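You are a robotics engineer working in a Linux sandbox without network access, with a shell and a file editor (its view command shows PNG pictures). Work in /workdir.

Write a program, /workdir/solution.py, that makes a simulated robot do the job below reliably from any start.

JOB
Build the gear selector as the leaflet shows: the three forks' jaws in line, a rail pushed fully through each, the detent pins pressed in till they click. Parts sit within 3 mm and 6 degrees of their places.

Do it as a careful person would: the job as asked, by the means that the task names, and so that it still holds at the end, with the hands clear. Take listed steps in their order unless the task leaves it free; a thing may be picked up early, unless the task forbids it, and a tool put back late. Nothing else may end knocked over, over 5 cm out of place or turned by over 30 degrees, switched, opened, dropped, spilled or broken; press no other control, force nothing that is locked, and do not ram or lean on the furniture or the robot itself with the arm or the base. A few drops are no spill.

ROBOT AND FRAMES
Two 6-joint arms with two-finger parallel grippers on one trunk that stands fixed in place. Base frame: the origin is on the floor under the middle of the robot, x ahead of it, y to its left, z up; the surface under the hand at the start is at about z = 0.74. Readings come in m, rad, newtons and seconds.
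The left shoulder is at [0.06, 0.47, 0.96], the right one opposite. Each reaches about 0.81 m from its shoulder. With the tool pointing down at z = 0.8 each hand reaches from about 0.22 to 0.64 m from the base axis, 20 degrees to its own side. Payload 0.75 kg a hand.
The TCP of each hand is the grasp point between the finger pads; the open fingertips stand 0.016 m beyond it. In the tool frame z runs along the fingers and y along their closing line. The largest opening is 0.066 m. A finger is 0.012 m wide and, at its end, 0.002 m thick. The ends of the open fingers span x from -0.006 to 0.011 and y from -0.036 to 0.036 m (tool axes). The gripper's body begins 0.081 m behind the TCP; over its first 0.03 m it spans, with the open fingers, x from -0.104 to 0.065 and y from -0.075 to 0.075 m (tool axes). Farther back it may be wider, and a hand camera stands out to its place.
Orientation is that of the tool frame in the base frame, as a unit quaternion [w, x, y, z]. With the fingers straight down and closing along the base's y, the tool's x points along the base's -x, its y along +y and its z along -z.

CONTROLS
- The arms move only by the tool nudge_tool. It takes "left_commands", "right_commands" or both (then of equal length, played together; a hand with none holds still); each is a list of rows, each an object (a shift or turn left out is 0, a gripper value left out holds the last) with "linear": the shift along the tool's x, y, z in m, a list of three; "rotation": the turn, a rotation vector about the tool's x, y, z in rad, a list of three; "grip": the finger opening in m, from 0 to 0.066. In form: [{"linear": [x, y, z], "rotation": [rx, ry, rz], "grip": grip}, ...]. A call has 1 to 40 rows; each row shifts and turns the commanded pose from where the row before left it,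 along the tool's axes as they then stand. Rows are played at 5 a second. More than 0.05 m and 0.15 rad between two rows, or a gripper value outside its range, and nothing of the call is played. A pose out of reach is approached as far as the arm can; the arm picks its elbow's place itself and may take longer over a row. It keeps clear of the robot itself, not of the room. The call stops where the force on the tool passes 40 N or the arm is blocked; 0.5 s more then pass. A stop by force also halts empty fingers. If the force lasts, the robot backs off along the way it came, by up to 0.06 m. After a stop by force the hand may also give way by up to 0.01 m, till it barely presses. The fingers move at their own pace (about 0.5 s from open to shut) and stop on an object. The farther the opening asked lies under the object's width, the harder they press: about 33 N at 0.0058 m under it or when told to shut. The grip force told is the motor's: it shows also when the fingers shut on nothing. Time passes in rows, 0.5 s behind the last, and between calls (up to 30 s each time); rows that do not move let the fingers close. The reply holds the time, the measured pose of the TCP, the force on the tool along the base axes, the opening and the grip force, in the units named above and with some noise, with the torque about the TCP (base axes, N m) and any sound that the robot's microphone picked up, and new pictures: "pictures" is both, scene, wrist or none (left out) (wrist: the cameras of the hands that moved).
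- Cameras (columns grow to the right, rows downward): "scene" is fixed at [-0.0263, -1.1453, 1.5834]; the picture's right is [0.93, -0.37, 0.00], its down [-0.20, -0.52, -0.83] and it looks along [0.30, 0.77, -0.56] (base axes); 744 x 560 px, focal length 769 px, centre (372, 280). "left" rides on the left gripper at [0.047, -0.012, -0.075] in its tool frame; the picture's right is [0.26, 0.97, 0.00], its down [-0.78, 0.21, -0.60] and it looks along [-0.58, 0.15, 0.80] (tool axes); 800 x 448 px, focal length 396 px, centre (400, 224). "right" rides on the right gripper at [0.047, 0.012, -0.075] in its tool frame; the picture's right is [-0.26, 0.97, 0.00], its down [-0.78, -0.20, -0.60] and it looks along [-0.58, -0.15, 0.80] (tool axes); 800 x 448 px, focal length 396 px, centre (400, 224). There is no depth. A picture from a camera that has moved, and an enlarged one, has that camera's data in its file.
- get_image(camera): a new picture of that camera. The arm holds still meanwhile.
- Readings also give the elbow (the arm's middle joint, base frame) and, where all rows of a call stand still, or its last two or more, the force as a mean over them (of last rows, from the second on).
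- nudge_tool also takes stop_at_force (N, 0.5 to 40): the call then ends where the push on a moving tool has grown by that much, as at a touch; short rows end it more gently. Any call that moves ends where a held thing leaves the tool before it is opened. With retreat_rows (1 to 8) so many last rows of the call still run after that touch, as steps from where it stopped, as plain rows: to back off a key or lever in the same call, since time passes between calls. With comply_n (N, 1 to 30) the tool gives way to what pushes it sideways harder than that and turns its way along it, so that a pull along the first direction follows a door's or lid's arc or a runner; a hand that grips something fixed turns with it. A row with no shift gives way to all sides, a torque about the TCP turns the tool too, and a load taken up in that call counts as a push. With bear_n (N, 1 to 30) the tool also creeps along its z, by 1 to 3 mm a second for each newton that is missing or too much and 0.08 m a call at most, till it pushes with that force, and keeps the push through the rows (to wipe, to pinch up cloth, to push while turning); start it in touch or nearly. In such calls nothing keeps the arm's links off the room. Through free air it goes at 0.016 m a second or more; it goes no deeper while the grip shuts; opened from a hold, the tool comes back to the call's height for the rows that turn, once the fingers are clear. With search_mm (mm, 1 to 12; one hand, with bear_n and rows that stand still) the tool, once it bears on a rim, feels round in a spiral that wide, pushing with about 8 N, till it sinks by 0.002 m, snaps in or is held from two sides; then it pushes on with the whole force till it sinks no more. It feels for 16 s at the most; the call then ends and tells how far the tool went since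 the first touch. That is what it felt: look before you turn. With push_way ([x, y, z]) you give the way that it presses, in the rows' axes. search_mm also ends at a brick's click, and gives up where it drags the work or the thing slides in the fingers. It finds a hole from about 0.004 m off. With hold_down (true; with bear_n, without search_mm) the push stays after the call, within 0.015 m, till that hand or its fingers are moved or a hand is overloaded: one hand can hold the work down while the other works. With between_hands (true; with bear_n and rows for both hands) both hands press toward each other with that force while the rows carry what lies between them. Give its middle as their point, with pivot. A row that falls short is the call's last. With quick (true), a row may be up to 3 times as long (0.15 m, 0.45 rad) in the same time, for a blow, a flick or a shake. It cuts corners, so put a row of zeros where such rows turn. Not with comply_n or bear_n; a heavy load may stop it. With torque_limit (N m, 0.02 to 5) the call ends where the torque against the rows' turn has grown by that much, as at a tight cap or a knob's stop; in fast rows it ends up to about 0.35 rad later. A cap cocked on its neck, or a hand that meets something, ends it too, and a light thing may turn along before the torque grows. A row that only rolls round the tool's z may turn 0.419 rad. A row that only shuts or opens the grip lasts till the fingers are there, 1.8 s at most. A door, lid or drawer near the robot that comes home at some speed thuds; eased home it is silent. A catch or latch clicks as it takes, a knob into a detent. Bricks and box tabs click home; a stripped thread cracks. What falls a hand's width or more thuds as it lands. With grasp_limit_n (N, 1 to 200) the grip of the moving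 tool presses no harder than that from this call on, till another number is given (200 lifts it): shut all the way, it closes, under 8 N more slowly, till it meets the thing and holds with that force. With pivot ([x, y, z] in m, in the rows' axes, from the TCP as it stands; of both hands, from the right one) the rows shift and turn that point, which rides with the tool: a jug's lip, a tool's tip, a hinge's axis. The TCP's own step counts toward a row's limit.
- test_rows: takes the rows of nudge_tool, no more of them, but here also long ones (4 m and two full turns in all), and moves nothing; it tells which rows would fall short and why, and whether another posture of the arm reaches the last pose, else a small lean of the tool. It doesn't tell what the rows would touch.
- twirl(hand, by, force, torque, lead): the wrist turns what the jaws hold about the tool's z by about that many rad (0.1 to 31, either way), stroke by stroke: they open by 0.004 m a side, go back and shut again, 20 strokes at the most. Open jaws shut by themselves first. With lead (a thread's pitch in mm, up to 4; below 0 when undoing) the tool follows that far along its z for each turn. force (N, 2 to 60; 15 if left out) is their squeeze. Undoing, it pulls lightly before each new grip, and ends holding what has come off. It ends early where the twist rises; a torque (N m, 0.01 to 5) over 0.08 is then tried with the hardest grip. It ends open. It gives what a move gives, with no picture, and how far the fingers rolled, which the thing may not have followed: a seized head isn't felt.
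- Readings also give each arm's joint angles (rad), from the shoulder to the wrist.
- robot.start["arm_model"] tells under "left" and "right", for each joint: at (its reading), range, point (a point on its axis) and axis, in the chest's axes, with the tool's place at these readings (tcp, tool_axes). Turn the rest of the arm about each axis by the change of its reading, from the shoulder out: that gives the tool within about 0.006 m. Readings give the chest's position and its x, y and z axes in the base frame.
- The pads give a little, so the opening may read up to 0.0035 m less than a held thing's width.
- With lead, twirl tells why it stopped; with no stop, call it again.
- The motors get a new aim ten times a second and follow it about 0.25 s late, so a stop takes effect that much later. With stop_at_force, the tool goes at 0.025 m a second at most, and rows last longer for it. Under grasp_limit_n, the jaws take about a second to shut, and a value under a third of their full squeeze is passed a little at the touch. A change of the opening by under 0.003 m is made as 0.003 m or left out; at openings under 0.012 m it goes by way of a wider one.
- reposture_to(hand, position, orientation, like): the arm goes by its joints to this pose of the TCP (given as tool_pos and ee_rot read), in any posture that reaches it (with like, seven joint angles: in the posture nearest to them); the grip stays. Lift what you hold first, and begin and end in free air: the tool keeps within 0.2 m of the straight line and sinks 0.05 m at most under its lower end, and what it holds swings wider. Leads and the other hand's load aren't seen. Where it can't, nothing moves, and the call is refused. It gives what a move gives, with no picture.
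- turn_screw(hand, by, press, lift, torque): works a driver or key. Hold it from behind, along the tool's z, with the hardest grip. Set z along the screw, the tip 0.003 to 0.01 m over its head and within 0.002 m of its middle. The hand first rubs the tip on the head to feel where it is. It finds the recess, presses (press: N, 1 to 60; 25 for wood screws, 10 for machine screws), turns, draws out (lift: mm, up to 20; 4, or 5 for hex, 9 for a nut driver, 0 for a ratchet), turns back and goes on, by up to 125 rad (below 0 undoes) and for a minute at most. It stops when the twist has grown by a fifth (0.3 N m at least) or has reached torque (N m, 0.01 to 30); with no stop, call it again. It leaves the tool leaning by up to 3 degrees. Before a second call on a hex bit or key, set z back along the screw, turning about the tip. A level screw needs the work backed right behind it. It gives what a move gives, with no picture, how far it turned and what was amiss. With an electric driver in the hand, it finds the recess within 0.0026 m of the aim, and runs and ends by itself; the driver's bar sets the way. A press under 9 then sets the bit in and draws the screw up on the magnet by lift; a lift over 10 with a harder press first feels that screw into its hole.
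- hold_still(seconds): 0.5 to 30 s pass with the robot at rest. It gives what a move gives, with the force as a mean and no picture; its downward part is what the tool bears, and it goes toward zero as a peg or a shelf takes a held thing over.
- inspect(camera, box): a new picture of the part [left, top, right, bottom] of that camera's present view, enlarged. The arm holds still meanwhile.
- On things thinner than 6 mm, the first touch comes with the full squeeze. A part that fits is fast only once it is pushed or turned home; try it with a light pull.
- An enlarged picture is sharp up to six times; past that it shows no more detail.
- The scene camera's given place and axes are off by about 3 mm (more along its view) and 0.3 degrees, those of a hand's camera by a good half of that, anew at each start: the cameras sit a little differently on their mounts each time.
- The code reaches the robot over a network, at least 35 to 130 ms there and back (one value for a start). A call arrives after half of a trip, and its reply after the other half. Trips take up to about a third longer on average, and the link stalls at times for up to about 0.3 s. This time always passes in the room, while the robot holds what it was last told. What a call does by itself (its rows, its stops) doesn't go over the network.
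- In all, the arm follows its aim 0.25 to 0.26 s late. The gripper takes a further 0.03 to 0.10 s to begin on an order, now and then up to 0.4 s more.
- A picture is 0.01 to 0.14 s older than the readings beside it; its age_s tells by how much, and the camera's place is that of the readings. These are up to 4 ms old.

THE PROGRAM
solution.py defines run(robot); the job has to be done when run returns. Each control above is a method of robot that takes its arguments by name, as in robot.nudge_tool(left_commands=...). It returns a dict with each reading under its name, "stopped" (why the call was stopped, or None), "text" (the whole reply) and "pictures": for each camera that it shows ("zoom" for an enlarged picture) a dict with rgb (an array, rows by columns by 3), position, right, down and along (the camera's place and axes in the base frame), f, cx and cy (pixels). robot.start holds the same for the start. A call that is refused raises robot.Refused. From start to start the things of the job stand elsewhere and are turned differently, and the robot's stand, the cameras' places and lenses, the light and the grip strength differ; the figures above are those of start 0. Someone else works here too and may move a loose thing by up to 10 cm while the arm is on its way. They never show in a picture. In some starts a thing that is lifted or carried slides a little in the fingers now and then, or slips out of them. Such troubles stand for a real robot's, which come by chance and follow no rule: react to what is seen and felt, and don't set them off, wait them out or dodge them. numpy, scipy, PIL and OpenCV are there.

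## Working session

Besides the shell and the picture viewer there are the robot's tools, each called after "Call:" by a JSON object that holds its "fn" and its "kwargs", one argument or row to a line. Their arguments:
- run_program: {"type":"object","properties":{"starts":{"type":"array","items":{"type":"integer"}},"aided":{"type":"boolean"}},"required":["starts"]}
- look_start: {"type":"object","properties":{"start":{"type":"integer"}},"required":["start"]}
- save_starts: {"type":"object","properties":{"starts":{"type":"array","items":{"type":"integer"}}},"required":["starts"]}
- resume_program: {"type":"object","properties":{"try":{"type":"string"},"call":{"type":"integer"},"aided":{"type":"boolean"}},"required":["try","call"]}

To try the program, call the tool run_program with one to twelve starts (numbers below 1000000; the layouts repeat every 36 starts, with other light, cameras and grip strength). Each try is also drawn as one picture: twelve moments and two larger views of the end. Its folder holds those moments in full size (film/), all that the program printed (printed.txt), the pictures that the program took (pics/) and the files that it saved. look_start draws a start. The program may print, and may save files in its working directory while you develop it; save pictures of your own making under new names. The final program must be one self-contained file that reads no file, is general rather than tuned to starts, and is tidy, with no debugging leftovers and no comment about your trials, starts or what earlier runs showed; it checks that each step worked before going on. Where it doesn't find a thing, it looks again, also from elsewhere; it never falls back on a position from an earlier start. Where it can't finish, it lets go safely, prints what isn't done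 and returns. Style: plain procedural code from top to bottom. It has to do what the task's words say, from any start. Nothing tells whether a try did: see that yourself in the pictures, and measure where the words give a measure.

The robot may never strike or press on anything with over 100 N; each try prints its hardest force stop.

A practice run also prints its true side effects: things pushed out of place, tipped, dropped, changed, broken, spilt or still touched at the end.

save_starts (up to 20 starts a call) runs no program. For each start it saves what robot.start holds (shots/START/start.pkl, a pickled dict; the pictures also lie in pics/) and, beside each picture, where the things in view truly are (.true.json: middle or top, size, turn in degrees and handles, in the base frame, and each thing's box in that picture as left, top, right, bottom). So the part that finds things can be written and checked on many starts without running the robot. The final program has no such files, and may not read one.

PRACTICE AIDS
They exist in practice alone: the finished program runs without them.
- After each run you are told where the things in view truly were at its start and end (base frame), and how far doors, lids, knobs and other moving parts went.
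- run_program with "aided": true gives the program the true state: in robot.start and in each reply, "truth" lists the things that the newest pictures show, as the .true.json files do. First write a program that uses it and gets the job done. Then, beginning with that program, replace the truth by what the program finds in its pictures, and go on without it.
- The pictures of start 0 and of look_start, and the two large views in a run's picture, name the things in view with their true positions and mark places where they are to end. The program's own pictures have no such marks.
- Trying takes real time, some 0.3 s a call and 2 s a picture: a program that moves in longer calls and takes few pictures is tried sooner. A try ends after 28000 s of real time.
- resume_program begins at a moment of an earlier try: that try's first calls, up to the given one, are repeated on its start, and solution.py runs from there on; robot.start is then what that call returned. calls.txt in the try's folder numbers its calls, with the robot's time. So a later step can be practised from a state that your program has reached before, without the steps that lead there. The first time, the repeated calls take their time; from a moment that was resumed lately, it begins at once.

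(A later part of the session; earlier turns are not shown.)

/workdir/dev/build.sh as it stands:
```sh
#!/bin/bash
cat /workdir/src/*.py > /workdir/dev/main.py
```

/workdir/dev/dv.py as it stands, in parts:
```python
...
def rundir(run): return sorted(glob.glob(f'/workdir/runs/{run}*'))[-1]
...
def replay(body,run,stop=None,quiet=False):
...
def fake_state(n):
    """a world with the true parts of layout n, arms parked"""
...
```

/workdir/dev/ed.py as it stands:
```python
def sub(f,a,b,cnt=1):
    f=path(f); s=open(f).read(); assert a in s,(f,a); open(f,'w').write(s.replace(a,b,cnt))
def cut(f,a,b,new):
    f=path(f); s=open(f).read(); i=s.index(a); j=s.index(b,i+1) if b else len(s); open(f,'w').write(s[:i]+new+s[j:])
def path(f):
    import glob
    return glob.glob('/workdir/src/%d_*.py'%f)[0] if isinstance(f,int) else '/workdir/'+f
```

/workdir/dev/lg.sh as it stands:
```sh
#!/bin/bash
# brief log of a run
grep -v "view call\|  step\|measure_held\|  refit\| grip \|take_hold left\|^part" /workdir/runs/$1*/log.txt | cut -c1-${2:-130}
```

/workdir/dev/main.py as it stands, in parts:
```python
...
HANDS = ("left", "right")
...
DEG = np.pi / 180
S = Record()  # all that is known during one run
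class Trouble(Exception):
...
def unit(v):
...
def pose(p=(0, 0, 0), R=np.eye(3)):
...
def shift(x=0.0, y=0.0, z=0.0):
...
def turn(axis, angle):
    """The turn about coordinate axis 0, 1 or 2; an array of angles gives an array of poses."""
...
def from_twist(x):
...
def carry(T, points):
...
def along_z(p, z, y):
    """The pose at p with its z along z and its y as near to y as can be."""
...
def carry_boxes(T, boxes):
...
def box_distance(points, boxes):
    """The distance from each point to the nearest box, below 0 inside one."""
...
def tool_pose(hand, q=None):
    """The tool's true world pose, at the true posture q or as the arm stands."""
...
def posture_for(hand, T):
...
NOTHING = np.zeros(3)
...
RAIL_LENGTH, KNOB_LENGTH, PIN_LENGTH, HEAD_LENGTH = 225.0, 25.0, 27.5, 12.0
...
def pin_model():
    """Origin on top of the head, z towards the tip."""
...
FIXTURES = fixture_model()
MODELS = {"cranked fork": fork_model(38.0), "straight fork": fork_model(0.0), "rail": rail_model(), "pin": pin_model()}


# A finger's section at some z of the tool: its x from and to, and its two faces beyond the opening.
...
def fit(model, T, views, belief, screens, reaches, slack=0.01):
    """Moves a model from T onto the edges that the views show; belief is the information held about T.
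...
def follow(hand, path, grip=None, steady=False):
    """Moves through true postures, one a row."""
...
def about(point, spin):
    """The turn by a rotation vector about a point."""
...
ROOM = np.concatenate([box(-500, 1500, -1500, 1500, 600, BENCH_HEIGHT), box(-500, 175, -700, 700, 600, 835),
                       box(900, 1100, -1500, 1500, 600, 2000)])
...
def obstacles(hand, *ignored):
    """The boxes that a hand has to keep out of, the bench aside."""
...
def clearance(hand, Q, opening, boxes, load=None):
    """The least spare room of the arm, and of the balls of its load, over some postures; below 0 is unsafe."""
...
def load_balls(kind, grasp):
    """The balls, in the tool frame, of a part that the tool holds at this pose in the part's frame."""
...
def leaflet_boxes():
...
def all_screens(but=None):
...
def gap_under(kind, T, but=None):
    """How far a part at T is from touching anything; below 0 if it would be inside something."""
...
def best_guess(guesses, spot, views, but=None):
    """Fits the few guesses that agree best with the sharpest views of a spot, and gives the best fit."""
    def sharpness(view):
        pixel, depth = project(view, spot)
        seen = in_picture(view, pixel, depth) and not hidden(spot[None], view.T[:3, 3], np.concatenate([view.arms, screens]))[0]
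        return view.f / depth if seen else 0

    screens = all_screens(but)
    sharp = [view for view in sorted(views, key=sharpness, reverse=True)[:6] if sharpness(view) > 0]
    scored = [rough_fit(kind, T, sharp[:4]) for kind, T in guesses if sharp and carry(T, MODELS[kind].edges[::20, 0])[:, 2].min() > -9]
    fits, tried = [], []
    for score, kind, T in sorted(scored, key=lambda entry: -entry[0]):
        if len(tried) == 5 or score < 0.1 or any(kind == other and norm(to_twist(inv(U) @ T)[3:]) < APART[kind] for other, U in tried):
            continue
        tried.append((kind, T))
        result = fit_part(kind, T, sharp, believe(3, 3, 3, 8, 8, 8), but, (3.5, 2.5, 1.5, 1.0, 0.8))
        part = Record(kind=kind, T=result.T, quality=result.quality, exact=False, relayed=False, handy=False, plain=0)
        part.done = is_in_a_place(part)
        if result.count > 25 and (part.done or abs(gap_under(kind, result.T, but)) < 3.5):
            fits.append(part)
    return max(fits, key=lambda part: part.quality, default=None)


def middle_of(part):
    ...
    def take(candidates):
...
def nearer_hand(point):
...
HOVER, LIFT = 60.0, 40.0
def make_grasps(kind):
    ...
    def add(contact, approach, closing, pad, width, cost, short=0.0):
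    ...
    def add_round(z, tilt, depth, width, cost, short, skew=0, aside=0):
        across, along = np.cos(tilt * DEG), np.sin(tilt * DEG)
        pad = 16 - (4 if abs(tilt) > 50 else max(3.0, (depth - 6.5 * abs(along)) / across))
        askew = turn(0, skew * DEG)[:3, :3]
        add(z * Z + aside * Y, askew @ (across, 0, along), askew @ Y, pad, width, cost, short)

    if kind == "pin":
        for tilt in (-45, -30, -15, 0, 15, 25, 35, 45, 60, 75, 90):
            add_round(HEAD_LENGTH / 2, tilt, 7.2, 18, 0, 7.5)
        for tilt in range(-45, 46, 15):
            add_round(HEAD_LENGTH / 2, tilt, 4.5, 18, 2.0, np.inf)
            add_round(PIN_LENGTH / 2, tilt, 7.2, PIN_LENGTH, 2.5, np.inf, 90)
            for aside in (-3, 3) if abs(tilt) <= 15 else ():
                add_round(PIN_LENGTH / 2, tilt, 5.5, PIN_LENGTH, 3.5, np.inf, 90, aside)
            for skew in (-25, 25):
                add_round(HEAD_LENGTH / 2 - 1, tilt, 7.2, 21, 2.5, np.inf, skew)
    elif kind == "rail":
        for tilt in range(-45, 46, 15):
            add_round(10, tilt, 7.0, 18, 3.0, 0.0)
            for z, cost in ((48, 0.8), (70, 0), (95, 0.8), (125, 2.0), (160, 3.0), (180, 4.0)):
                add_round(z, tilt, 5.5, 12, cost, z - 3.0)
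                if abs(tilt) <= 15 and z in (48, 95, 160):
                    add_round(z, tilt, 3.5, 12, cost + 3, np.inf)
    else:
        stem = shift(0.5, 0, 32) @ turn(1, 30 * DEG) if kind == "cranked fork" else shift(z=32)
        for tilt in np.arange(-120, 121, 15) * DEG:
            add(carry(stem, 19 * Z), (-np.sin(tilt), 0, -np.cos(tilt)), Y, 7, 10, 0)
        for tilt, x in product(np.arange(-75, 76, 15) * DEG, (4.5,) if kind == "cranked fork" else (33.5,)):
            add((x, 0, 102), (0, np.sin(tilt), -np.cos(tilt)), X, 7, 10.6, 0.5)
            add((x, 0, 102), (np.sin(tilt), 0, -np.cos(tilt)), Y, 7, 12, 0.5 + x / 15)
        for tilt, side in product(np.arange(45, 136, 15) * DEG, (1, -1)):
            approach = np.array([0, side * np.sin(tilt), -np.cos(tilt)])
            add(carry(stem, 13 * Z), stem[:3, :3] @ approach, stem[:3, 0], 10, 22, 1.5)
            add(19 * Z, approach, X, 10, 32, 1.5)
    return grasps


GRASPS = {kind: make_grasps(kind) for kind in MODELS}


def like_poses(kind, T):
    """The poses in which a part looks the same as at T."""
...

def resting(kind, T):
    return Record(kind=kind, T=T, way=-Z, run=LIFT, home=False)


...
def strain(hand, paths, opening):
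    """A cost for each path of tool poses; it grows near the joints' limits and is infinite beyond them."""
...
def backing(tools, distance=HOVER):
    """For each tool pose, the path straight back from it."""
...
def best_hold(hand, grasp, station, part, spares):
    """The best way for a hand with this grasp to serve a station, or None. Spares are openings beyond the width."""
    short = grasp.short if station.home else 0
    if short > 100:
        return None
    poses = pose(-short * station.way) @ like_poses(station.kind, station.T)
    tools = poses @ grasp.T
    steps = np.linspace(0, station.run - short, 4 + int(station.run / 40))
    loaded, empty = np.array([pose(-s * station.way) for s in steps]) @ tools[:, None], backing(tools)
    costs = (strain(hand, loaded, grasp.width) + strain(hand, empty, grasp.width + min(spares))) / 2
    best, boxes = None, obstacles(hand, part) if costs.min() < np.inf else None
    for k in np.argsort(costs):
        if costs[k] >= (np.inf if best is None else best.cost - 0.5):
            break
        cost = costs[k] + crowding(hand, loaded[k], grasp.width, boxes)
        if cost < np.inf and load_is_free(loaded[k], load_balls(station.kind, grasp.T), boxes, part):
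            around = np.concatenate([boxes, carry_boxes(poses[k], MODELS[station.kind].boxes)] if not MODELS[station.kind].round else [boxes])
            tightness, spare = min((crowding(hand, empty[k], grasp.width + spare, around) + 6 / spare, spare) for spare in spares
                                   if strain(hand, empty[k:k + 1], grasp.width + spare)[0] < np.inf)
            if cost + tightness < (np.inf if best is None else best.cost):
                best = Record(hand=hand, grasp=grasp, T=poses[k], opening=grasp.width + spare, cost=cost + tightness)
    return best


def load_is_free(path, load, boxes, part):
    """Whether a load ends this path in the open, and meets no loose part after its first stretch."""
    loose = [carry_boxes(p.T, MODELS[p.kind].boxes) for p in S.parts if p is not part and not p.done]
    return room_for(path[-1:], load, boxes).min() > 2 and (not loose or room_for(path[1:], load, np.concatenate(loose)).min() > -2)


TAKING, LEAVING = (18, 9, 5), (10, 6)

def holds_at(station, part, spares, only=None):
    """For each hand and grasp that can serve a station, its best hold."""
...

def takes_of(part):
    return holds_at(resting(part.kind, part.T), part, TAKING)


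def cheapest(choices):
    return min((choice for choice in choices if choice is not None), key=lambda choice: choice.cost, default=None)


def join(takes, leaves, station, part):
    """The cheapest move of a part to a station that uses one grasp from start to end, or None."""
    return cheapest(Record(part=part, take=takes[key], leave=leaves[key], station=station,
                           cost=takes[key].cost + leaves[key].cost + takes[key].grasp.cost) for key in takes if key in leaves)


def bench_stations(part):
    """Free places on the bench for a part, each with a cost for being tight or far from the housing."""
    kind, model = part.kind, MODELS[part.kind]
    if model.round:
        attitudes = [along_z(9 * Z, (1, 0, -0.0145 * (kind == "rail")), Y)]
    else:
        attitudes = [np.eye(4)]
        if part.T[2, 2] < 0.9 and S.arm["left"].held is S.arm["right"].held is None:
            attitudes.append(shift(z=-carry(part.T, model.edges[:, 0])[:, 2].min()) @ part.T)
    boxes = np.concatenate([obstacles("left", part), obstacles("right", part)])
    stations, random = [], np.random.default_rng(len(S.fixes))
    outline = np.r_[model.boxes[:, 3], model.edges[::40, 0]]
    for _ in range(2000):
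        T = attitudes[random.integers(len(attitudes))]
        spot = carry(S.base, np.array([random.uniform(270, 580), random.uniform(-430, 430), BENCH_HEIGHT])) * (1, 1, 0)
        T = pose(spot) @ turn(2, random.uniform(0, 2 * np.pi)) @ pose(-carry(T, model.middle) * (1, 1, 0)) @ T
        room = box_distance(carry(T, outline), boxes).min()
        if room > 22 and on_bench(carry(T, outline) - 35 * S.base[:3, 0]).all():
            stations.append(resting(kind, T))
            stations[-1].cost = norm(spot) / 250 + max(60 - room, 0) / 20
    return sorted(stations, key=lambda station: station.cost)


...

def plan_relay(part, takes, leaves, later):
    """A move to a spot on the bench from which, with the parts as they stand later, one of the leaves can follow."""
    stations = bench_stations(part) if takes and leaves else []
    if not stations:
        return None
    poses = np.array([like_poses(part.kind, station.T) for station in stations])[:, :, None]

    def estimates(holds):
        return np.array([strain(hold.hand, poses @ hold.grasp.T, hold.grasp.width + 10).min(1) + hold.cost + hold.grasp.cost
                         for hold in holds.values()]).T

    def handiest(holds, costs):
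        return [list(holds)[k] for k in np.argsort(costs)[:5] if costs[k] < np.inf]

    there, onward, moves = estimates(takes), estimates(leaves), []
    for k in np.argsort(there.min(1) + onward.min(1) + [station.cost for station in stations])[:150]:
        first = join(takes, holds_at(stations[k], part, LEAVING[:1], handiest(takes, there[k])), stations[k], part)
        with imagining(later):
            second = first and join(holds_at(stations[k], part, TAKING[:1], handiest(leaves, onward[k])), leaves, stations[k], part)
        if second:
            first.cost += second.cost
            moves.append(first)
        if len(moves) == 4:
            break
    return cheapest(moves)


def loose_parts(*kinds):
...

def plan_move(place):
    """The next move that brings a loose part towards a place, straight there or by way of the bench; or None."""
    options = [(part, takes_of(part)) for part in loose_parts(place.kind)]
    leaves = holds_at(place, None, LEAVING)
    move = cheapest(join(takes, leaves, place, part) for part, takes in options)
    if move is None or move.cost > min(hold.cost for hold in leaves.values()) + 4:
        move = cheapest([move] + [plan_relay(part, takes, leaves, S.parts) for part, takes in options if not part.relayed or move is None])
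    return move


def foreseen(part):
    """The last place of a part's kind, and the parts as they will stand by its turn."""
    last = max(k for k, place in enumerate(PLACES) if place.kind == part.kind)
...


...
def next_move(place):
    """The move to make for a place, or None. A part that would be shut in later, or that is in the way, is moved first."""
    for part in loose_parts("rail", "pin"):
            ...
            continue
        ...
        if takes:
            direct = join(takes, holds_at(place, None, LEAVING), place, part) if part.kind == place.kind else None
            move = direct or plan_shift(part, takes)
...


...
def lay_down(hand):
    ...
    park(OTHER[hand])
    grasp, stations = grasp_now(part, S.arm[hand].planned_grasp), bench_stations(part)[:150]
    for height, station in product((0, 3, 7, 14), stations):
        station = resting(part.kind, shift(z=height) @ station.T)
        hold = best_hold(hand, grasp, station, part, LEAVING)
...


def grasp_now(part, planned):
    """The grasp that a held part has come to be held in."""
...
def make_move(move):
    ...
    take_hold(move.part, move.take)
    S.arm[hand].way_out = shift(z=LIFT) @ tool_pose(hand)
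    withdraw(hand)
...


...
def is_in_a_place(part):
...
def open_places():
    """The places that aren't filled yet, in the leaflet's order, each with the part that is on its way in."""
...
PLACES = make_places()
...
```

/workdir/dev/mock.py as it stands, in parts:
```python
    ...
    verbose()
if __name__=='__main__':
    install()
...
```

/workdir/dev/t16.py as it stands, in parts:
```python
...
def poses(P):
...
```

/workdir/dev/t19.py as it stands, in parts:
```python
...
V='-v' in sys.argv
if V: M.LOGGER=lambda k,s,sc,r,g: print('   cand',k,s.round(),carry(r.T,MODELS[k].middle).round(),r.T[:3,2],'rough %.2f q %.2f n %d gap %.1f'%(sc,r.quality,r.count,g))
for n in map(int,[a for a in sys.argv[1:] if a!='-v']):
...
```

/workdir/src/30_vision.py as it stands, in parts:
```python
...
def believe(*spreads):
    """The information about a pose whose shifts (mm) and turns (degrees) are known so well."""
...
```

```bash
cd /workdir/dev; export OMP_NUM_THREADS=1 OPENBLAS_NUM_THREADS=1; cat > drop.py <<'E'
# my own quasi-static model of dropped parts, to test the planner on
from dv import *
from scipy.optimize import nnls
def skin(kind):
    m=MODELS[kind]
    if kind=='rail': return np.array([(r*np.cos(a),r*np.sin(a),z) for z,r in [(0,8),(1.5,9),(12,9),(24,9)]+[(z,6) for z in np.arange(27,220,2.5)]+[(225,3.5)] for a in np.arange(12)*30*DEG])
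    if kind=='pin': return np.array([(r*np.cos(a),r*np.sin(a),z) for z,r in ((0,8),(1,9),(6,9),(12,9),(15,6),(19,6),(23.5,6),(27.5,1)) for a in np.arange(24)*15*DEG])
    return m.edges[:,0]
def com(kind):
    b=MODELS[kind].boxes; w=b[:,4].prod(1); return w@b[:,3]/w.sum()
def settle(kind,T,boxes,mu=.3):
    P,c=skin(kind),com(kind); I=((P-c)**2).sum(1).mean()*.5; still=0
    for step in range(1500):
        W=carry(T,P); C=carry(T,c)
        near=boxes[[box_distance(W[::7],b[None]).min()<16 for b in boxes]] if step%8==0 else near
        A=np.diag([1,1,1,I,I,I.item()]); g=np.r_[0,0,-1.,0,0,0]; x=g
        if len(near):
            d=box_distance(W,near); k=np.argsort(d)[:60]; k=k[d[k]<2.5]
            if len(k):
                n=unit(np.array([box_distance(W[k]+.05*e,near)-box_distance(W[k]-.05*e,near) for e in np.eye(3)]).T); r=W[k]-C
                J=np.c_[n,np.cross(r,n)]; tch=d[k]<.15
                for ri,ni in zip(r[tch],n[tch]):
                    B=(np.eye(3)-np.outer(ni,ni))@np.c_[np.eye(3),-np.cross(np.eye(3),ri)]; A=A+mu*10/tch.sum()*B.T@B
                L=inv(np.linalg.cholesky(A)); G=L@J.T; h=L@g; lo=-np.maximum(d[k],-.3)
                lam=np.zeros(len(k)); Q=G.T@G+1e-4*np.eye(len(k)); R=np.linalg.cholesky(Q).T
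                lam=nnls(R,np.linalg.solve(R.T,lo-G.T@h),maxiter=2000)[0]; x=L.T@(h+G@lam)
        s=max(norm(x[:3])+norm(x[3:])*np.sqrt(I)*2,1e-9); x=x*min(1,1.2/s) if s>.12 else x
        T=pose(x[:3])@about(C,x[3:])@T
        still=still+1 if s<.06 else 0
        if still>8: break
    return T
def stage(n,k):
    fake_state(n); S.started=True
    for place in PLACES[:k]:
        p=next(p for p in S.parts if p.kind==place.kind and not p.done); p.T=place.T; p.done=True
    for p in S.parts: p.exact=True
def make(seed):
    R=np.random.default_rng(seed); n=int(R.choice([n for n in range(36) if n not in(10,20)])); k=seed%9; stage(n,k); place=PLACES[k]
    c=loose_parts(place.kind); part=c[R.integers(len(c))]; kind=part.kind
    goal=carry(pose(-place.run*place.way)@place.T,MODELS[kind].middle); u=R.uniform(0,1)
    at=(1-u)*middle_of(part)+u*goal+R.normal(0,25,3); at[2]=0
    if kind=='rail': a=np.arctan2(part.T[1,2],part.T[0,2]); a+=u*((np.pi/2-a+np.pi)%(2*np.pi)-np.pi)+R.normal(0,.2); O=along_z(NOTHING,(np.cos(a),np.sin(a),R.normal(0,.15)),Z)
    elif kind=='pin' or R.random()<.5: O=pose(R=Rotation.random(random_state=seed).as_matrix())
    else: O=from_twist(np.r_[0,0,0,R.normal(0,.3,2),0])@turn(2,R.uniform(0,6.3))
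    T=pose(at)@O@pose(-MODELS[kind].middle)
    boxes=np.concatenate([FIXTURES.boxes,carry_boxes(S.base,ROOM[:2]),leaflet_boxes()]+[carry_boxes(p.T,MODELS[p.kind].boxes*np.array([1,1,1,1,1])[:,None]) for p in S.parts if p is not part])
    T=shift(z=260)@T
    while box_distance(carry(T,skin(kind)[::3]),boxes).min()>8: T=shift(z=-5)@T
    return dict(seed=seed,n=n,k=k,i=[p is part for p in S.parts].index(True),T=settle(kind,T,boxes))
def load(c):
    stage(c['n'],c['k']); part=S.parts[c['i']]; part.T=c['T']; return part
if __name__=='__main__':
    out=[make(s) for s in range(int(sys.argv[1]),int(sys.argv[2]))]
    pickle.dump(out,open('/workdir/tmp/drops%s.pkl'%sys.argv[1],'wb'))
    for c in out[:9]:
        p=load(c); print(c['seed'],p.kind,middle_of(p).round(),p.T[2,:3].round(2),'gap %.1f'%gap_under(p.kind,p.T,p))
E
time (python3 drop.py 0 135 & python3 drop.py 135 270 >/dev/null; wait)
```

```text
0 cranked fork [124. 145.  17.] [-0.09 -0.99 -0.13] gap -0.0
1 straight fork [ -7. -48.  51.] [-0.02 -0.93 -0.37] gap -0.0
2 cranked fork [135.  86.  22.] [-0.01  0.98  0.19] gap -0.0
3 rail [  88. -280.   23.] [0.4  0.92 0.02] gap -0.8
4 rail [ 108. -100.   23.] [-0.27  0.95 -0.16] gap -0.0
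5 rail [ -33. -250.    8.] [-0.    1.   -0.02] gap 0.0
6 pin [-131.  131.    9.] [ 0.79  0.61 -0.  ] gap -0.0
7 pin [20. 44. 29.] [-0.89 -0.37 -0.25] gap -0.0
8 pin [-85.  64.   9.] [-0.86  0.44 -0.25] gap 0.0
real	0m40.290s
user	1m15.276s
sys	0m0.767s
```

```bash
cd /workdir/dev; export OMP_NUM_THREADS=1 OPENBLAS_NUM_THREADS=1; cat > t64.py <<'E'
# planner on dropped parts:  a b | list of seeds
from drop import *
from multiprocessing import Pool
C=sum((pickle.load(open(f,'rb')) for f in sorted(glob.glob('/workdir/tmp/drops*.pkl'))),[]); C={c['seed']:c for c in C}
def walk(seed):
    c=C[seed]; part=load(c); place=PLACES[c['k']]; t=time.process_time(); out=[]; pos=middle_of(part).round().astype(int).tolist(); up=part.T[2,:3].round(1).tolist()
    if is_in_a_place(part): return seed,True,'in place'
    others=[p for p in loose_parts(part.kind) if p is not part]
    # let the dropped part be the last of its kind that is left
    last=max(k for k,p in enumerate(PLACES) if p.kind==part.kind); ok=False; nt=len(takes_of(part))
    for step in range(14):
        todo=open_places()
        if part.done: ok=True; break
        m=M.next_move(todo[0][0])
        if m is None: out.append('FAIL'); break
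        m.part.T=m.station.T if m.station.home else m.leave.T; m.part.relayed=not m.station.home
        out.append('%s%s%s%.0f'%(m.part.kind[0].upper() if m.part is part else m.part.kind[0],m.take.hand[0],'' if m.station.home else '~',m.cost))
    return seed,ok,'%s k%d %s up %s takes %d cpu %d %s'%(part.kind[:3],c['k'],pos,up,nt,time.process_time()-t,' '.join(out))
if __name__=='__main__':
    seeds=list(range(int(sys.argv[2]),int(sys.argv[3]))) if sys.argv[1]=='r' else list(map(int,sys.argv[1:]))
    bad=[]
    with Pool(2) as P:
        for seed,ok,text in P.imap_unordered(walk,seeds):
            if not ok: bad.append(seed)
            if not ok or sys.argv[1]!='r': print(seed,text,flush=True)
    print('failed',len(bad),'of',len(seeds),':',*sorted(bad))
E
time timeout 570 python3 t64.py r 0 90
```

```text
0 cra k0 [124, 145, 17] up [-0.1, -1.0, -0.1] takes 0 cpu 8 cl3 sr4 FAIL
2 cra k2 [135, 86, 22] up [-0.0, 1.0, 0.2] takes 0 cpu 6 FAIL
1 str k1 [-7, -48, 51] up [-0.0, -0.9, -0.4] takes 18 cpu 27 FAIL
8 pin k8 [-85, 64, 9] up [-0.9, 0.4, -0.3] takes 0 cpu 5 FAIL
7 pin k7 [20, 44, 29] up [-0.9, -0.4, -0.3] takes 0 cpu 29 pl~4 pl3 FAIL
10 str k1 [102, 36, 20] up [0.4, -0.9, 0.1] takes 0 cpu 10 FAIL
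13 rai k4 [24, -237, 8] up [0.0, 1.0, -0.0] takes 0 cpu 19 rr2 FAIL
19 str k1 [82, -8, 31] up [-0.2, 0.9, -0.3] takes 0 cpu 8 FAIL
18 cra k0 [102, 34, 50] up [0.9, 0.0, -0.5] takes 0 cpu 11 cl3 sl3 FAIL
24 pin k6 [109, 213, 13] up [-0.9, 0.5, -0.3] takes 0 cpu 15 pr4 pl8 FAIL
28 str k1 [13, -2, 70] up [0.9, 0.3, 0.4] takes 18 cpu 13 FAIL
27 cra k0 [159, 146, 10] up [-0.0, 1.0, -0.1] takes 0 cpu 18 pr~8 cl3 sl5 FAIL
29 cra k2 [70, 71, 53] up [-0.0, 0.6, 0.8] takes 0 cpu 8 FAIL
33 pin k6 [98, 84, 9] up [-0.1, 1.0, -0.0] takes 0 cpu 17 pl4 pl5 FAIL
38 cra k2 [140, 189, 20] up [0.2, 1.0, -0.2] takes 0 cpu 11 FAIL
44 pin k8 [85, 107, 10] up [-0.0, -0.0, 1.0] takes 0 cpu 3 FAIL
45 cra k0 [50, 174, 37] up [-0.7, 0.5, 0.5] takes 0 cpu 13 cl3 FAIL
47 cra k2 [27, -54, 82] up [0.1, 1.0, 0.3] takes 5 cpu 11 FAIL
53 pin k8 [53, 18, 36] up [1.0, -0.0, -0.0] takes 0 cpu 7 FAIL
54 cra k0 [54, 170, 19] up [-0.2, 1.0, -0.1] takes 0 cpu 10 cl3 sr3 FAIL
55 str k1 [-22, 58, 80] up [-0.5, -0.5, 0.7] takes 0 cpu 13 FAIL
62 pin k8 [-23, 47, 29] up [-1.0, 0.1, -0.3] takes 0 cpu 8 FAIL
61 pin k7 [-23, 111, 21] up [0.9, -0.4, -0.1] takes 0 cpu 14 pl3 FAIL
63 cra k0 [-44, 27, 55] up [-0.0, 0.8, -0.6] takes 0 cpu 15 FAIL
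65 cra k2 [110, 45, 24] up [-0.0, 0.9, -0.3] takes 0 cpu 8 FAIL
71 pin k8 [88, 76, 9] up [-0.4, -0.9, -0.0] takes 0 cpu 4 FAIL
real	9m30.009s
user	0m1.572s
sys	0m0.196s
```

```bash
cd /workdir; for f in runs/0[23]*/log.txt; do awk -v f=$(basename $(dirname $f)) '/^MOVE/{m=$2" "$3" "$4" "$5} /slipped out/{s=1; print f, m, "| at", $4} s&&/ examined/{print "     ", $0; s=0}' $f; done | cut -c1-120; ls -d runs/0[23]* | wc -l; grep -c "^MOVE" runs/0[23]*/log.txt | awk -F: '{s+=$2} END{print s}'
```

```text
020_start2 326 cra r c2.1(0.3+1.3) | at 343
       examined 375 cranked fork [-140.1  -23.2   58.4] [0. 0. 1.] short None 
022_start3 558 rai r c2.6(0.4+1.3) | at 575
       examined 614 rail [   0.4 -238.9    8.6] [ 0.01  1.   -0.01] short None 
029_start3 1107 pin l c9.4(6.4+3.0) | at 1184
029_start3 1107 pin l c9.4(6.4+3.0) | at has
       examined 1203 pin [-117.8  132.8    9.4] [-0.28  0.96  0.  ] short None 
031_start102 500 rai r c1.1(0.4+0.7) | at 522
       examined 562 rail [  34.4 -238.4    8.2] [ 0.09  1.   -0.01] short None 
032_start120 357 rai r c1.1(0.4+0.7) | at 377
       examined 404 rail [  59.  -240.3    8. ] [-0.04  1.   -0.01] short None 
032_start123 149 cra l c3.0(0.6+1.9) | at 165
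       examined 194 cranked fork [ 84.8 230.9  62.3] [-0. -0.  1.] short None 
032_start123 918 rai r c1.2(0.4+0.9) | at 936
       examined 988 rail [  -7.6 -238.     8.4] [-0.05  1.   -0.01] short None 
032_start131 328 cra l RELAY | at 346
       examined 375 cranked fork [124.9 259.5  18.5] [ 0.82  0.54 -0.2 ] short None 
26
181
```

```bash
cd /workdir/dev; export OMP_NUM_THREADS=1 OPENBLAS_NUM_THREADS=1; cat > t65.py <<'E'
from t64 import *
print({k:len(v) for k,v in GRASPS.items()})
for seed in map(int,sys.argv[1:]):
    part=load(C[seed]); print('==',seed,part.kind,carry(inv(S.base),middle_of(part)).round(),part.T[:3,2].round(2),part.T[:3,1].round(2))
    for h in HANDS:
      out=[]
      for k,g in enumerate(GRASPS[part.kind]):
        T=(like_poses(part.kind,part.T)@g.T); T=T[T[:,2,2].argmin()]
        if T[2,2]>-.3 or abs(T[2,1])>.5: continue
        st=strain(h,backing(T[None]),g.width+5)[0]
        tips=carry(T,np.array([(x,s*(g.width/2+5.5),16) for x in(-3,9.5) for s in(-1,1)]))[:,2].min()
        if st==np.inf: out.append('%d:w%d,t%d:%s'%(k,g.width,np.degrees(np.arccos(-T[2,2])),'tips%.0f'%tips if tips<.3 else 'reach')); continue
        Q=posture_for(h,backing(T)); b=np.concatenate([obstacles(h,part),carry_boxes(part.T,MODELS[part.kind].boxes)])
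        out.append('%d:w%d,t%d:c%.1f/%.1f'%(k,g.width,np.degrees(np.arccos(-T[2,2])),clearance(h,Q,g.width+5,obstacles(h,part)),clearance(h,Q,g.width+5,b)))
      if h==nearer_hand(middle_of(part)): print(h,*out)
E
python3 t65.py 0 2 27 38
```

```text
{'cranked fork': 85, 'straight fork': 112, 'rail': 111, 'pin': 82}
== 0 cranked fork [544. 135. 757.] [ 0.36 -0.93 -0.13] [ 0.04  0.15 -0.99]
left 49:w10,t67:reach 50:w10,t67:reach 53:w10,t52:reach 54:w10,t52:reach 57:w10,t37:reach 58:w10,t37:reach 61:w10,t22:reach 62:w10,t22:reach 65:w22,t53:reach 66:w32,t52:reach 69:w22,t38:reach 70:w22,t38:reach 71:w32,t37:reach 72:w32,t37:reach 77:w22,t23:reach 78:w32,t22:reach 79:w32,t22:reach 83:w32,t8:c-6.3/-6.3
== 2 cranked fork [555.  75. 762.] [0.97 0.15 0.19] [-0.19 -0.02  0.98]
left 21:w10,t4:reach 22:w10,t4:reach 25:w10,t19:reach 26:w10,t19:reach 29:w10,t34:reach 30:w10,t34:reach 33:w10,t49:reach 34:w10,t49:reach 37:w10,t64:reach 38:w10,t64:reach 67:w22,t36:reach 68:w32,t34:reach 73:w22,t21:reach 74:w22,t21:reach 75:w32,t19:reach 76:w32,t19:reach 80:w22,t8:reach 81:w32,t4:reach 82:w32,t4:reach 84:w32,t10:reach
== 27 cranked fork [579.  36. 750.] [ 0.99  0.15 -0.06] [0.06 0.01 1.  ]
left 21:w10,t18:tips-3 22:w10,t18:tips-3 25:w10,t33:tips-3 26:w10,t33:tips-4 29:w10,t48:tips-3 30:w10,t48:tips-3 33:w10,t63:tips-2 34:w10,t63:tips-2 67:w22,t47:reach 68:w32,t48:reach 73:w22,t32:reach 74:w22,t32:reach 75:w32,t33:reach 76:w32,t33:reach 80:w22,t18:reach 81:w32,t18:reach 82:w32,t18:reach 84:w32,t3:reach
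== 38 cranked fork [560.  78. 760.] [-0.02 -0.98 -0.19] [-0.19 -0.18  0.97]
left 21:w10,t27:tips-4 22:w10,t27:tips-5 25:w10,t42:tips-4 26:w10,t42:tips-5 29:w10,t56:tips-4 30:w10,t56:tips-4 33:w10,t71:tips-2 34:w10,t71:tips-3 67:w22,t50:reach 68:w32,t56:reach 73:w22,t36:reach 74:w22,t36:reach 75:w32,t42:reach 76:w32,t42:reach 80:w22,t23:reach 81:w32,t27:reach 82:w32,t27:reach 84:w32,t15:c-0.9/-0.9
```

```bash
cd /workdir; grep -h "^part rail" runs/032_start117/log.txt | head -3; grep -B7 "examined.*rail \[ *6[0-9]\.[0-9] *-[12]" runs/032_start117/log.txt | grep -v "view call" | cut -c1-140 | head; for f in runs/032*/log.txt; do echo $(basename $(dirname $f)) $(grep -m1 -n "^MOVE" $f | cut -d' ' -f2,9-) $(sed '/^MOVE/q' $f | grep -c TROUBLE); done | paste - - -
```

```text
part rail [ 171.7 -270.7   21.8] [ 0.  1. -0.] 0.57
part rail [  30.4 -249.3    8. ] [ 0.09  1.   -0.01] 0.49
part rail [ 69.4 -23.5  22.5] [ 0.   -1.   -0.03] 0.36
  refit 154 rail q 0.43 n 393 doubt 0.62 [ 1.5  3.1  3.   0.6 -1.5  0.2] s0.50 s0.50 r0.28 r0.36
  refit 159 rail q 0.36 n 734 doubt 0.42 [ 1.6  0.7  1.2  0.1 -0.3  0. ] s0.49 s0.48 r0.30 r0.38 r0.33 r0.27
  refit 159 rail q 0.25 n 483 doubt 0.33 [ 7.8  0.4  9.5  0.1 -0.6 -0.1] s0.34 s0.35 r0.18 r0.22 r0.19 r0.21
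  refit 165 rail q 0.35 n 1028 doubt 0.32 [0.1 0.2 0.1 0.  0.1 0. ] s0.49 s0.46 r0.31 r0.38 r0.33 r0.27 r0.33 r0.30
  refit 165 rail q 0.21 n 913 doubt 0.35 [ 7.3  0.7  0.6  0.5 -2.2 -0.1] s0.27 s0.30 r0.23 r0.17 r0.13 r0.22 r0.23 r0.19
 examined 165 rail [ 69.4 -23.5  22.5] [ 0.   -1.   -0.03] short None 
032_start117 172 cpu 92 0	032_start118 155 17/17 cpu 86 0	032_start119 183 cpu 206 0
032_start120 148 cpu 103 0	032_start123 149 cpu 91 0	032_start125 172 cpu 106 1
032_start126 146 cpu 88 0	032_start127 170 cpu 113 1	032_start128 162 cpu 93 0
032_start131 179 cpu 110 1		
```

```bash
cd /workdir/dev; export OMP_NUM_THREADS=1 OPENBLAS_NUM_THREADS=1; cat > t66.py <<'E'
from dv import *
import importlib.util
def ends(kind,T,views,but):
    m=MODELS[kind]; out=[]
    for sel in (m.edges[:,0,2]<25.1, m.edges[:,0,2]>190, (m.edges[:,0,2]<25.1)|(abs(m.edges[:,1,2])<.999)):
        r=fit(Record(edges=m.edges[sel],screens=m.screens),T,views,believe(.3,.3,.3,.1,.1,.1),all_screens(but),(1.0,.8),slack=.35); out.append('%.2f/%d'%(r.quality,r.count))
    return ' '.join(out)
f=M.refit
def g(part,views,*a):
    try: r=f(part,views,*a)
    except Trouble: print('   lost',part.kind,middle_of(part).round(), ends('rail',part.T,views,part) if part.kind=='rail' else ''); raise
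    if part.kind=='rail' and not part.done: print('   ',middle_of(part).round(),len(views),'q %.2f'%r.quality,ends('rail',part.T,views,part))
    return r
M.refit=g
for run in sys.argv[1:]:
    print(run); n=int(open(rundir(run)+'/log.txt').read().split('MOVE ')[1].split()[0])
    replay(M.run,run,n-8,quiet=True)
E
(python3 t66.py 032_start117 032_start125 032_start128 > ../tmp/o1 & python3 t66.py 032_start127 032_start131 032_start119 > ../tmp/o2; wait); cat ../tmp/o1 ../tmp/o2 | grep -v "replay ended"
```

```text
032_start117
    [ 172. -271.   22.] 4 q 0.50 0.62/108 0.32/117 0.46/192
    [  30. -249.    8.] 4 q 0.51 0.58/94 0.31/65 0.47/141
    [  30. -249.    8.] 6 q 0.53 0.55/148 0.43/153 0.47/261
    [ 69. -22.  24.] 4 q 0.43 0.10/81 0.14/85 0.11/135
    [ 69. -23.  23.] 6 q 0.36 0.10/147 0.12/146 0.13/250
032_start125
    [ 172. -271.   22.] 4 q 0.55 0.73/104 0.34/97 0.56/172
    [ 172. -271.   22.] 6 q 0.57 0.72/155 0.35/151 0.55/257
    [  29. -303.    8.] 4 q 0.59 0.64/102 0.38/97 0.51/169
   lost rail [160. 297.  14.] 0.19/77 0.12/82 0.16/127
032_start128
    [ 172. -271.   22.] 4 q 0.49 0.73/105 0.30/95 0.54/170
    [ 172. -271.   22.] 6 q 0.47 0.71/159 0.29/157 0.50/285
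    [   4. -331.    7.] 4 q 0.54 0.70/103 0.30/97 0.51/175
    [   4. -331.    7.] 6 q 0.55 0.68/151 0.30/147 0.50/257
    [ 130. -270.   22.] 4 q 0.51 0.72/104 0.28/96 0.52/170
032_start127
    [  19. -263.    7.] 4 q 0.56 0.63/98 0.32/88 0.48/157
    [ 172. -271.   21.] 4 q 0.50 0.67/134 0.31/94 0.54/200
    [ 172. -271.   22.] 6 q 0.50 0.69/208 0.32/155 0.52/336
   lost rail [-66.  -5.  32.] 0.08/70 0.09/43 0.08/99
    [ 130. -271.   22.] 4 q 0.47 0.67/132 0.30/96 0.52/201
032_start131
    [101.  -1.   8.] 4 q 0.57 0.62/92 0.39/99 0.48/159
    [101.  -1.   8.] 6 q 0.58 0.61/139 0.43/150 0.49/243
    [ -41. -216.    7.] 4 q 0.53 0.65/65 0.34/81 0.48/117
   lost rail [ 175. -281.   19.] 0.16/115 0.14/87 0.15/172
032_start119
    [ -32. -185.    8.] 4 q 0.50 0.63/117 0.36/114 0.48/193
    [ 172. -271.   22.] 4 q 0.46 0.63/135 0.33/125 0.48/224
```

```bash
cd /workdir; export OMP_NUM_THREADS=1 OPENBLAS_NUM_THREADS=1; PYTHONPATH=dev python3 - <<'E'
from ed import *
sub(60,'''        part.done = is_in_a_place(part)
''','''        part.done = is_in_a_place(part)
        if kind == "rail" and not part.done:  # any long edge looks like a shaft
            part.quality = min(part.quality, 1.2 * fit(KNOB, part.T, sharp, believe(*[0.3] * 6), screens, (1.0, 0.8), 0.35).quality)
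''')
sub(20,'''"pin": pin_model()}
''','''"pin": pin_model()}
KNOB = Record(edges=MODELS["rail"].edges[MODELS["rail"].edges[:, 0, 2] <= KNOB_LENGTH], screens=MODELS["rail"].screens)
''')

# planning
cut(70,'''        for tilt in range(-45, 46, 15):
            add_round(HEAD_LENGTH / 2, tilt, 4.5''','''            add_round(PIN_LENGTH / 2, tilt, 7.2''','''        for tilt in range(-45, 46, 15):
            add_round(HEAD_LENGTH / 2, tilt, 4.5, 18, 2.0, np.inf)
            add_round(HEAD_LENGTH + 8, tilt, 4.5, 12, 3.5, np.inf)
''')
sub(70,'''        stem = shift(0.5, 0, 32) @ turn(1, 30 * DEG) if kind == "cranked fork" else shift(z=32)
''','''        crank = 38 * (kind == "cranked fork")
        stem = shift(0.5, 0, 32) @ turn(1, 30 * DEG) if crank else shift(z=32)
''')
sub(70,'''(4.5,) if kind == "cranked fork" else (33.5,)):''','''(abs(crank - 33.5),)):''')
sub(70,'''            add(19 * Z, approach, X, 10, 32, 1.5)
''','''            add(19 * Z, approach, X, 10, 32, 1.5)
        webs = [(carry(stem, 13 * Z), stem[:3, 0], 22), (19 * Z + 5 * Y, X, 32)]
        webs += [(np.array([crank + x, 0, 102]), X, 10.6) for x in (-33.5, 33.5)]
        webs += [((crank, 0, 96.1) + 34 * ray, ray, 8) for ray in turn(1, np.array([-65, -40, -15, 15, 40, 65]) * DEG)[:, :3, :3] @ -Z]
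        for (contact, closing, width), side, tilt in product(webs, (1, -1), np.arange(-45, 46, 15) * DEG):
            approach = np.sin(tilt) * np.cross(closing, Y) - side * np.cos(tilt) * Y
            add(contact * (1, side, 1), approach, closing, 16 - (4.5 - 6.5 * abs(np.sin(tilt))) / np.cos(tilt), width, 3.0, np.inf)
''')
sub(70,'''def resting(kind, T):
    return Record(kind=kind, T=T, way=-Z, run=LIFT, home=False)
''','''def resting(kind, T, way=-Z):
    return Record(kind=kind, T=T, way=way, run=LIFT, home=False)
''')
sub(70,"        if cost < np.inf and load_is_free(loaded[k], load_balls(station.kind, grasp.T), boxes, part):","        if cost < np.inf:")
sub(70,"T=poses[k], opening=grasp.width + spare,","T=poses[k], way=station.way, opening=grasp.width + spare,")
cut(70,'def load_is_free(','TAKING, LEAVING','''def run_is_free(station, part):
    """Whether a part meets nothing on its run to a station, other than what guides it there."""
    boxes = [leaflet_boxes()] + [FIXTURES.boxes] * (not station.home)
    boxes += [carry_boxes(p.T, MODELS[p.kind].boxes) for p in S.parts if p is not part and not (station.home and p.done)]
    points = carry(station.T, MODELS[station.kind].edges[::2, 0])
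    rooms = [box_distance(points - s * station.way, np.concatenate(boxes)).min() for s in np.linspace(0, station.run, 11)]
    return min(rooms[1:]) > min(rooms[0], 0) - 1.5 and rooms[-1] > 3


''')
cut(70,'def takes_of(','def cheapest(','''def takes_of(part):
    """The holds with which a part can be lifted: straight up, or aslant from under something."""
    for slant, bearing in [(0, 0)] + list(product((35, 65), range(0, 360, 45))):
        station = resting(part.kind, part.T, (turn(2, bearing * DEG) @ turn(1, slant * DEG))[:3, :3] @ -Z)
        if run_is_free(station, part):
            return holds_at(station, part, TAKING)
    return {}


def leaves_at(place, part):
    return holds_at(place, part, LEAVING) if run_is_free(place, part) else {}


''')
cut(70,'def bench_stations(part):','    boxes = np.concatenate([obstacles("left"','''def bench_stations(part, lying=False):
    """Free places on the bench for a part, each with a cost for being tight or far from the housing."""
    kind, model = part.kind, MODELS[part.kind]
    if model.round:
        attitudes = [along_z(9 * Z, (1, 0, -0.0145 * (kind == "rail")), Y)]
    else:
        attitudes = [shift(z=13.9) @ turn(0, side * 94.1 * DEG) for side in (1, -1)] if lying else [np.eye(4)]
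''')
sub(70,'''def plan_relay(part, takes, leaves, later):
    """A move to a spot on the bench from which, with the parts as they stand later, one of the leaves can follow."""
    stations = bench_stations(part) if takes and leaves else []
''','''def plan_relay(part, takes, leaves, later, lying=False):
    """A move to a spot on the bench from which, with the parts as they stand later, one of the leaves can follow."""
    stations = bench_stations(part, lying) if takes and leaves else []
''')
cut(70,'def plan_move(place):','def foreseen(','''def plan_righting(part, takes):
    """A move that lays a fallen fork where it can be taken and stood up again, or None."""
    if MODELS[part.kind].round or not takes:
        return None
    lifting = [(hand, k) for hand in HANDS for k, grasp in enumerate(GRASPS[part.kind]) if abs(grasp.T[1, 2]) > 0.6 > abs(grasp.T[2, 1])]
    leaves = {key: hold for station in bench_stations(part)[:12] for key, hold in holds_at(station, part, LEAVING[:1], lifting).items()}
    return plan_relay(part, takes, leaves, S.parts, lying=True)


def plan_move(place):
    """The next move that brings a loose part towards a place, straight there or by way of the bench; or None."""
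    options = [(part, takes_of(part), leaves_at(place, part)) for part in loose_parts(place.kind)]
    move = cheapest(join(takes, leaves, place, part) for part, takes, leaves in options)
    if move is None or move.cost > min(hold.cost for _, _, leaves in options for hold in leaves.values()) + 4:
        move = cheapest([move] + [plan_relay(part, takes, leaves, S.parts) for part, takes, leaves in options if not part.relayed or move is None])
    return move or cheapest(plan_righting(part, takes) for part, takes, leaves in options if leaves)


''')
sub(70,'''        leaves = holds_at(place, None, LEAVING)
    return plan_relay(part, takes, leaves, later)''','''        leaves = leaves_at(place, part)
    return plan_relay(part, takes, leaves, later) or plan_righting(part, takes)''')
sub(70,"join(takes, holds_at(place, None, LEAVING), place, part)","join(takes, leaves_at(place, part), place, part)")
sub(80,"S.arm[hand].way_out = shift(z=LIFT) @ tool_pose(hand)","S.arm[hand].way_out = pose(-LIFT * move.take.way) @ tool_pose(hand)")
sub(80,"grasp, stations = grasp_now(part, S.arm[hand].planned_grasp), bench_stations(part)[:150]","""grasp, stations = grasp_now(part, S.arm[hand].planned_grasp), bench_stations(part)[:150]
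    if not MODELS[part.kind].round:
        stations += bench_stations(part, lying=True)[:150]""")
E
bash dev/build.sh; cd dev; python3 - <<'E'
from dv import *
print({k:len(v) for k,v in GRASPS.items()})
for k in('cranked fork','straight fork'):
  for s in(1,-1):
    P=carry(shift(z=13.9)@turn(0,s*94.1*DEG),MODELS[k].edges[:,0]); E=MODELS[k].edges[:,0]; print(P[E[:,2]<40,2].min().round(2),P[E[:,2]>90,2].min().round(2))
E
time python3 t64.py 0 2 1 8 7 10 13 19 18 24 28 27 29 33 38 44 45 47 53 54 55 62 61 63 65 71
```

```text
{'cranked fork': 159, 'straight fork': 200, 'rail': 111, 'pin': 84}
0.04 0.06
0.04 0.06
0.04 0.06
0.04 0.06
2 cra k2 [135, 86, 22] up [-0.0, 1.0, 0.2] takes 3 cpu 11 Cl~12 Cl~9 Cr3
0 cra k0 [124, 145, 17] up [-0.1, -1.0, -0.1] takes 1 cpu 14 cl3 sr4 Cl~14 Cl~9 Cr3
8 pin k8 [-85, 64, 9] up [-0.9, 0.4, -0.3] takes 0 cpu 4 FAIL
1 str k1 [-7, -48, 51] up [-0.0, -0.9, -0.4] takes 36 cpu 15 Sr~9 Sr9
10 str k1 [102, 36, 20] up [0.4, -0.9, 0.1] takes 0 cpu 8 FAIL
13 rai k4 [24, -237, 8] up [0.0, 1.0, -0.0] takes 89 cpu 10 Rr1
7 pin k7 [20, 44, 29] up [-0.9, -0.4, -0.3] takes 0 cpu 28 pl~4 pl3 FAIL
19 str k1 [82, -8, 31] up [-0.2, 0.9, -0.3] takes 0 cpu 7 FAIL
18 cra k0 [102, 34, 50] up [0.9, 0.0, -0.5] takes 0 cpu 16 cl3 sl3 Cl~15 Cl~9 Cl3
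28 str k1 [13, -2, 70] up [0.9, 0.3, 0.4] takes 18 cpu 8 Sr4
24 pin k6 [109, 213, 13] up [-0.9, 0.5, -0.3] takes 0 cpu 18 pr4 pl8 FAIL
29 cra k2 [70, 71, 53] up [-0.0, 0.6, 0.8] takes 13 cpu 5 Cr3
27 cra k0 [159, 146, 10] up [-0.0, 1.0, -0.1] takes 0 cpu 10 cl3 sl5 FAIL
38 cra k2 [140, 189, 20] up [0.2, 1.0, -0.2] takes 4 cpu 14 Cl~12 Cl~9 Cr3
33 pin k6 [98, 84, 9] up [-0.1, 1.0, -0.0] takes 0 cpu 18 pl4 pl5 FAIL
44 pin k8 [85, 107, 10] up [-0.0, -0.0, 1.0] takes 2 cpu 8 Pl~17 Pl3
45 cra k0 [50, 174, 37] up [-0.7, 0.5, 0.5] takes 29 cpu 9 cl3 sl5 Cr5
53 pin k8 [53, 18, 36] up [1.0, -0.0, -0.0] takes 0 cpu 6 FAIL
47 cra k2 [27, -54, 82] up [0.1, 1.0, 0.3] takes 16 cpu 10 Cr~11 Cr3
55 str k1 [-22, 58, 80] up [-0.5, -0.5, 0.7] takes 53 cpu 7 Sl4
62 pin k8 [-23, 47, 29] up [-1.0, 0.1, -0.3] takes 0 cpu 4 FAIL
54 cra k0 [54, 170, 19] up [-0.2, 1.0, -0.1] takes 6 cpu 14 cl3 sr3 Cl~15 Cl~9 Cr3
61 pin k7 [-23, 111, 21] up [0.9, -0.4, -0.1] takes 0 cpu 12 pl3 FAIL
63 cra k0 [-44, 27, 55] up [-0.0, 0.8, -0.6] takes 4 cpu 16 Cr~13 cl3 sl5 Cr~9 Cr3
65 cra k2 [110, 45, 24] up [-0.0, 0.9, -0.3] takes 0 cpu 6 FAIL
71 pin k8 [88, 76, 9] up [-0.4, -0.9, -0.0] takes 0 cpu 3 FAIL
failed 12 of 26 : 7 8 10 19 24 27 33 53 61 62 65 71
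real	2m31.088s
user	4m55.205s
sys	0m0.793s
```

```bash
cd /workdir; bash dev/lg.sh 032_start120 170 | grep -B3 -A3 TROUBLE | cut -c1-150
```

```text
 crept 333 feed_in left 0.4
 examined 350 cranked fork [ 12.3 -62.4  78.2] [-0.  0.  1.] short 0.17805984422302146 [ 1.  -0.7  0.2]
MOVE 357 rai r c1.1(0.4+0.7) w12 tilt 15/14 cpu 129
TROUBLE in set_down 377 the right arm was stopped: stopped in row 19 (right hand): the held thing left the tool; the commanded pose is now the measure
TROUBLE in tidy_up 377 the rail has slipped out of the fingers
SURVEY 379
 examined 404 rail [  59.  -240.3    8. ] [-0.04  1.   -0.01] short None 
MOVE 411 rai r c2.0(0.5+0.7) w12 tilt 15/14 cpu 153
--
 crept 729 feed_in left -1.4
 examined 749 rail [  0.1 -13.6  40. ] [0. 1. 0.] short -0.6805897684358229 [0.1 0.7 0. ]
MOVE 756 rai r RELAY c6.6(0.7+0.6) w12 tilt 0/0 cpu 188
TROUBLE in take_hold 761 the rail lies otherwise than planned
 examined 777 rail [  58.8 -240.4    8. ] [-0.04  1.   -0.01] short None 
MOVE 777 rai r RELAY c6.6(0.7+0.6) w12 tilt 0/0 cpu 198
TROUBLE in set_down 798 the right arm was stopped: stopped in row 18 (right hand): the arm was blocked; the commanded pose is now the measured one
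 crept 830 feed_in left 3.1
 crept 833 feed_in left 5.5
 examined 848 rail [-132.2 -156.2    7. ] [-0.28  0.96 -0.01] short None 
--
 examined 1049 rail [-37.9 -13.5  40. ] [-0.  1.  0.] short -0.7596789392050027 [ 0.3  0.8 -0.1]
MOVE 1056 pin l c3.4(0.5+2.9) w18 tilt 35/54 cpu 237
    play taken up
TROUBLE in take_hold 1073 the fingers didn't close well on the pin
TROUBLE in examine 1088 the pin isn't where it was
SURVEY 1089
 examined 1113 pin [106.6 317.9   9.3] [-0.94  0.33  0.01] short None 
MOVE 1120 pin l c3.7(0.5+3.2) w18 tilt 15/75 cpu 249
```

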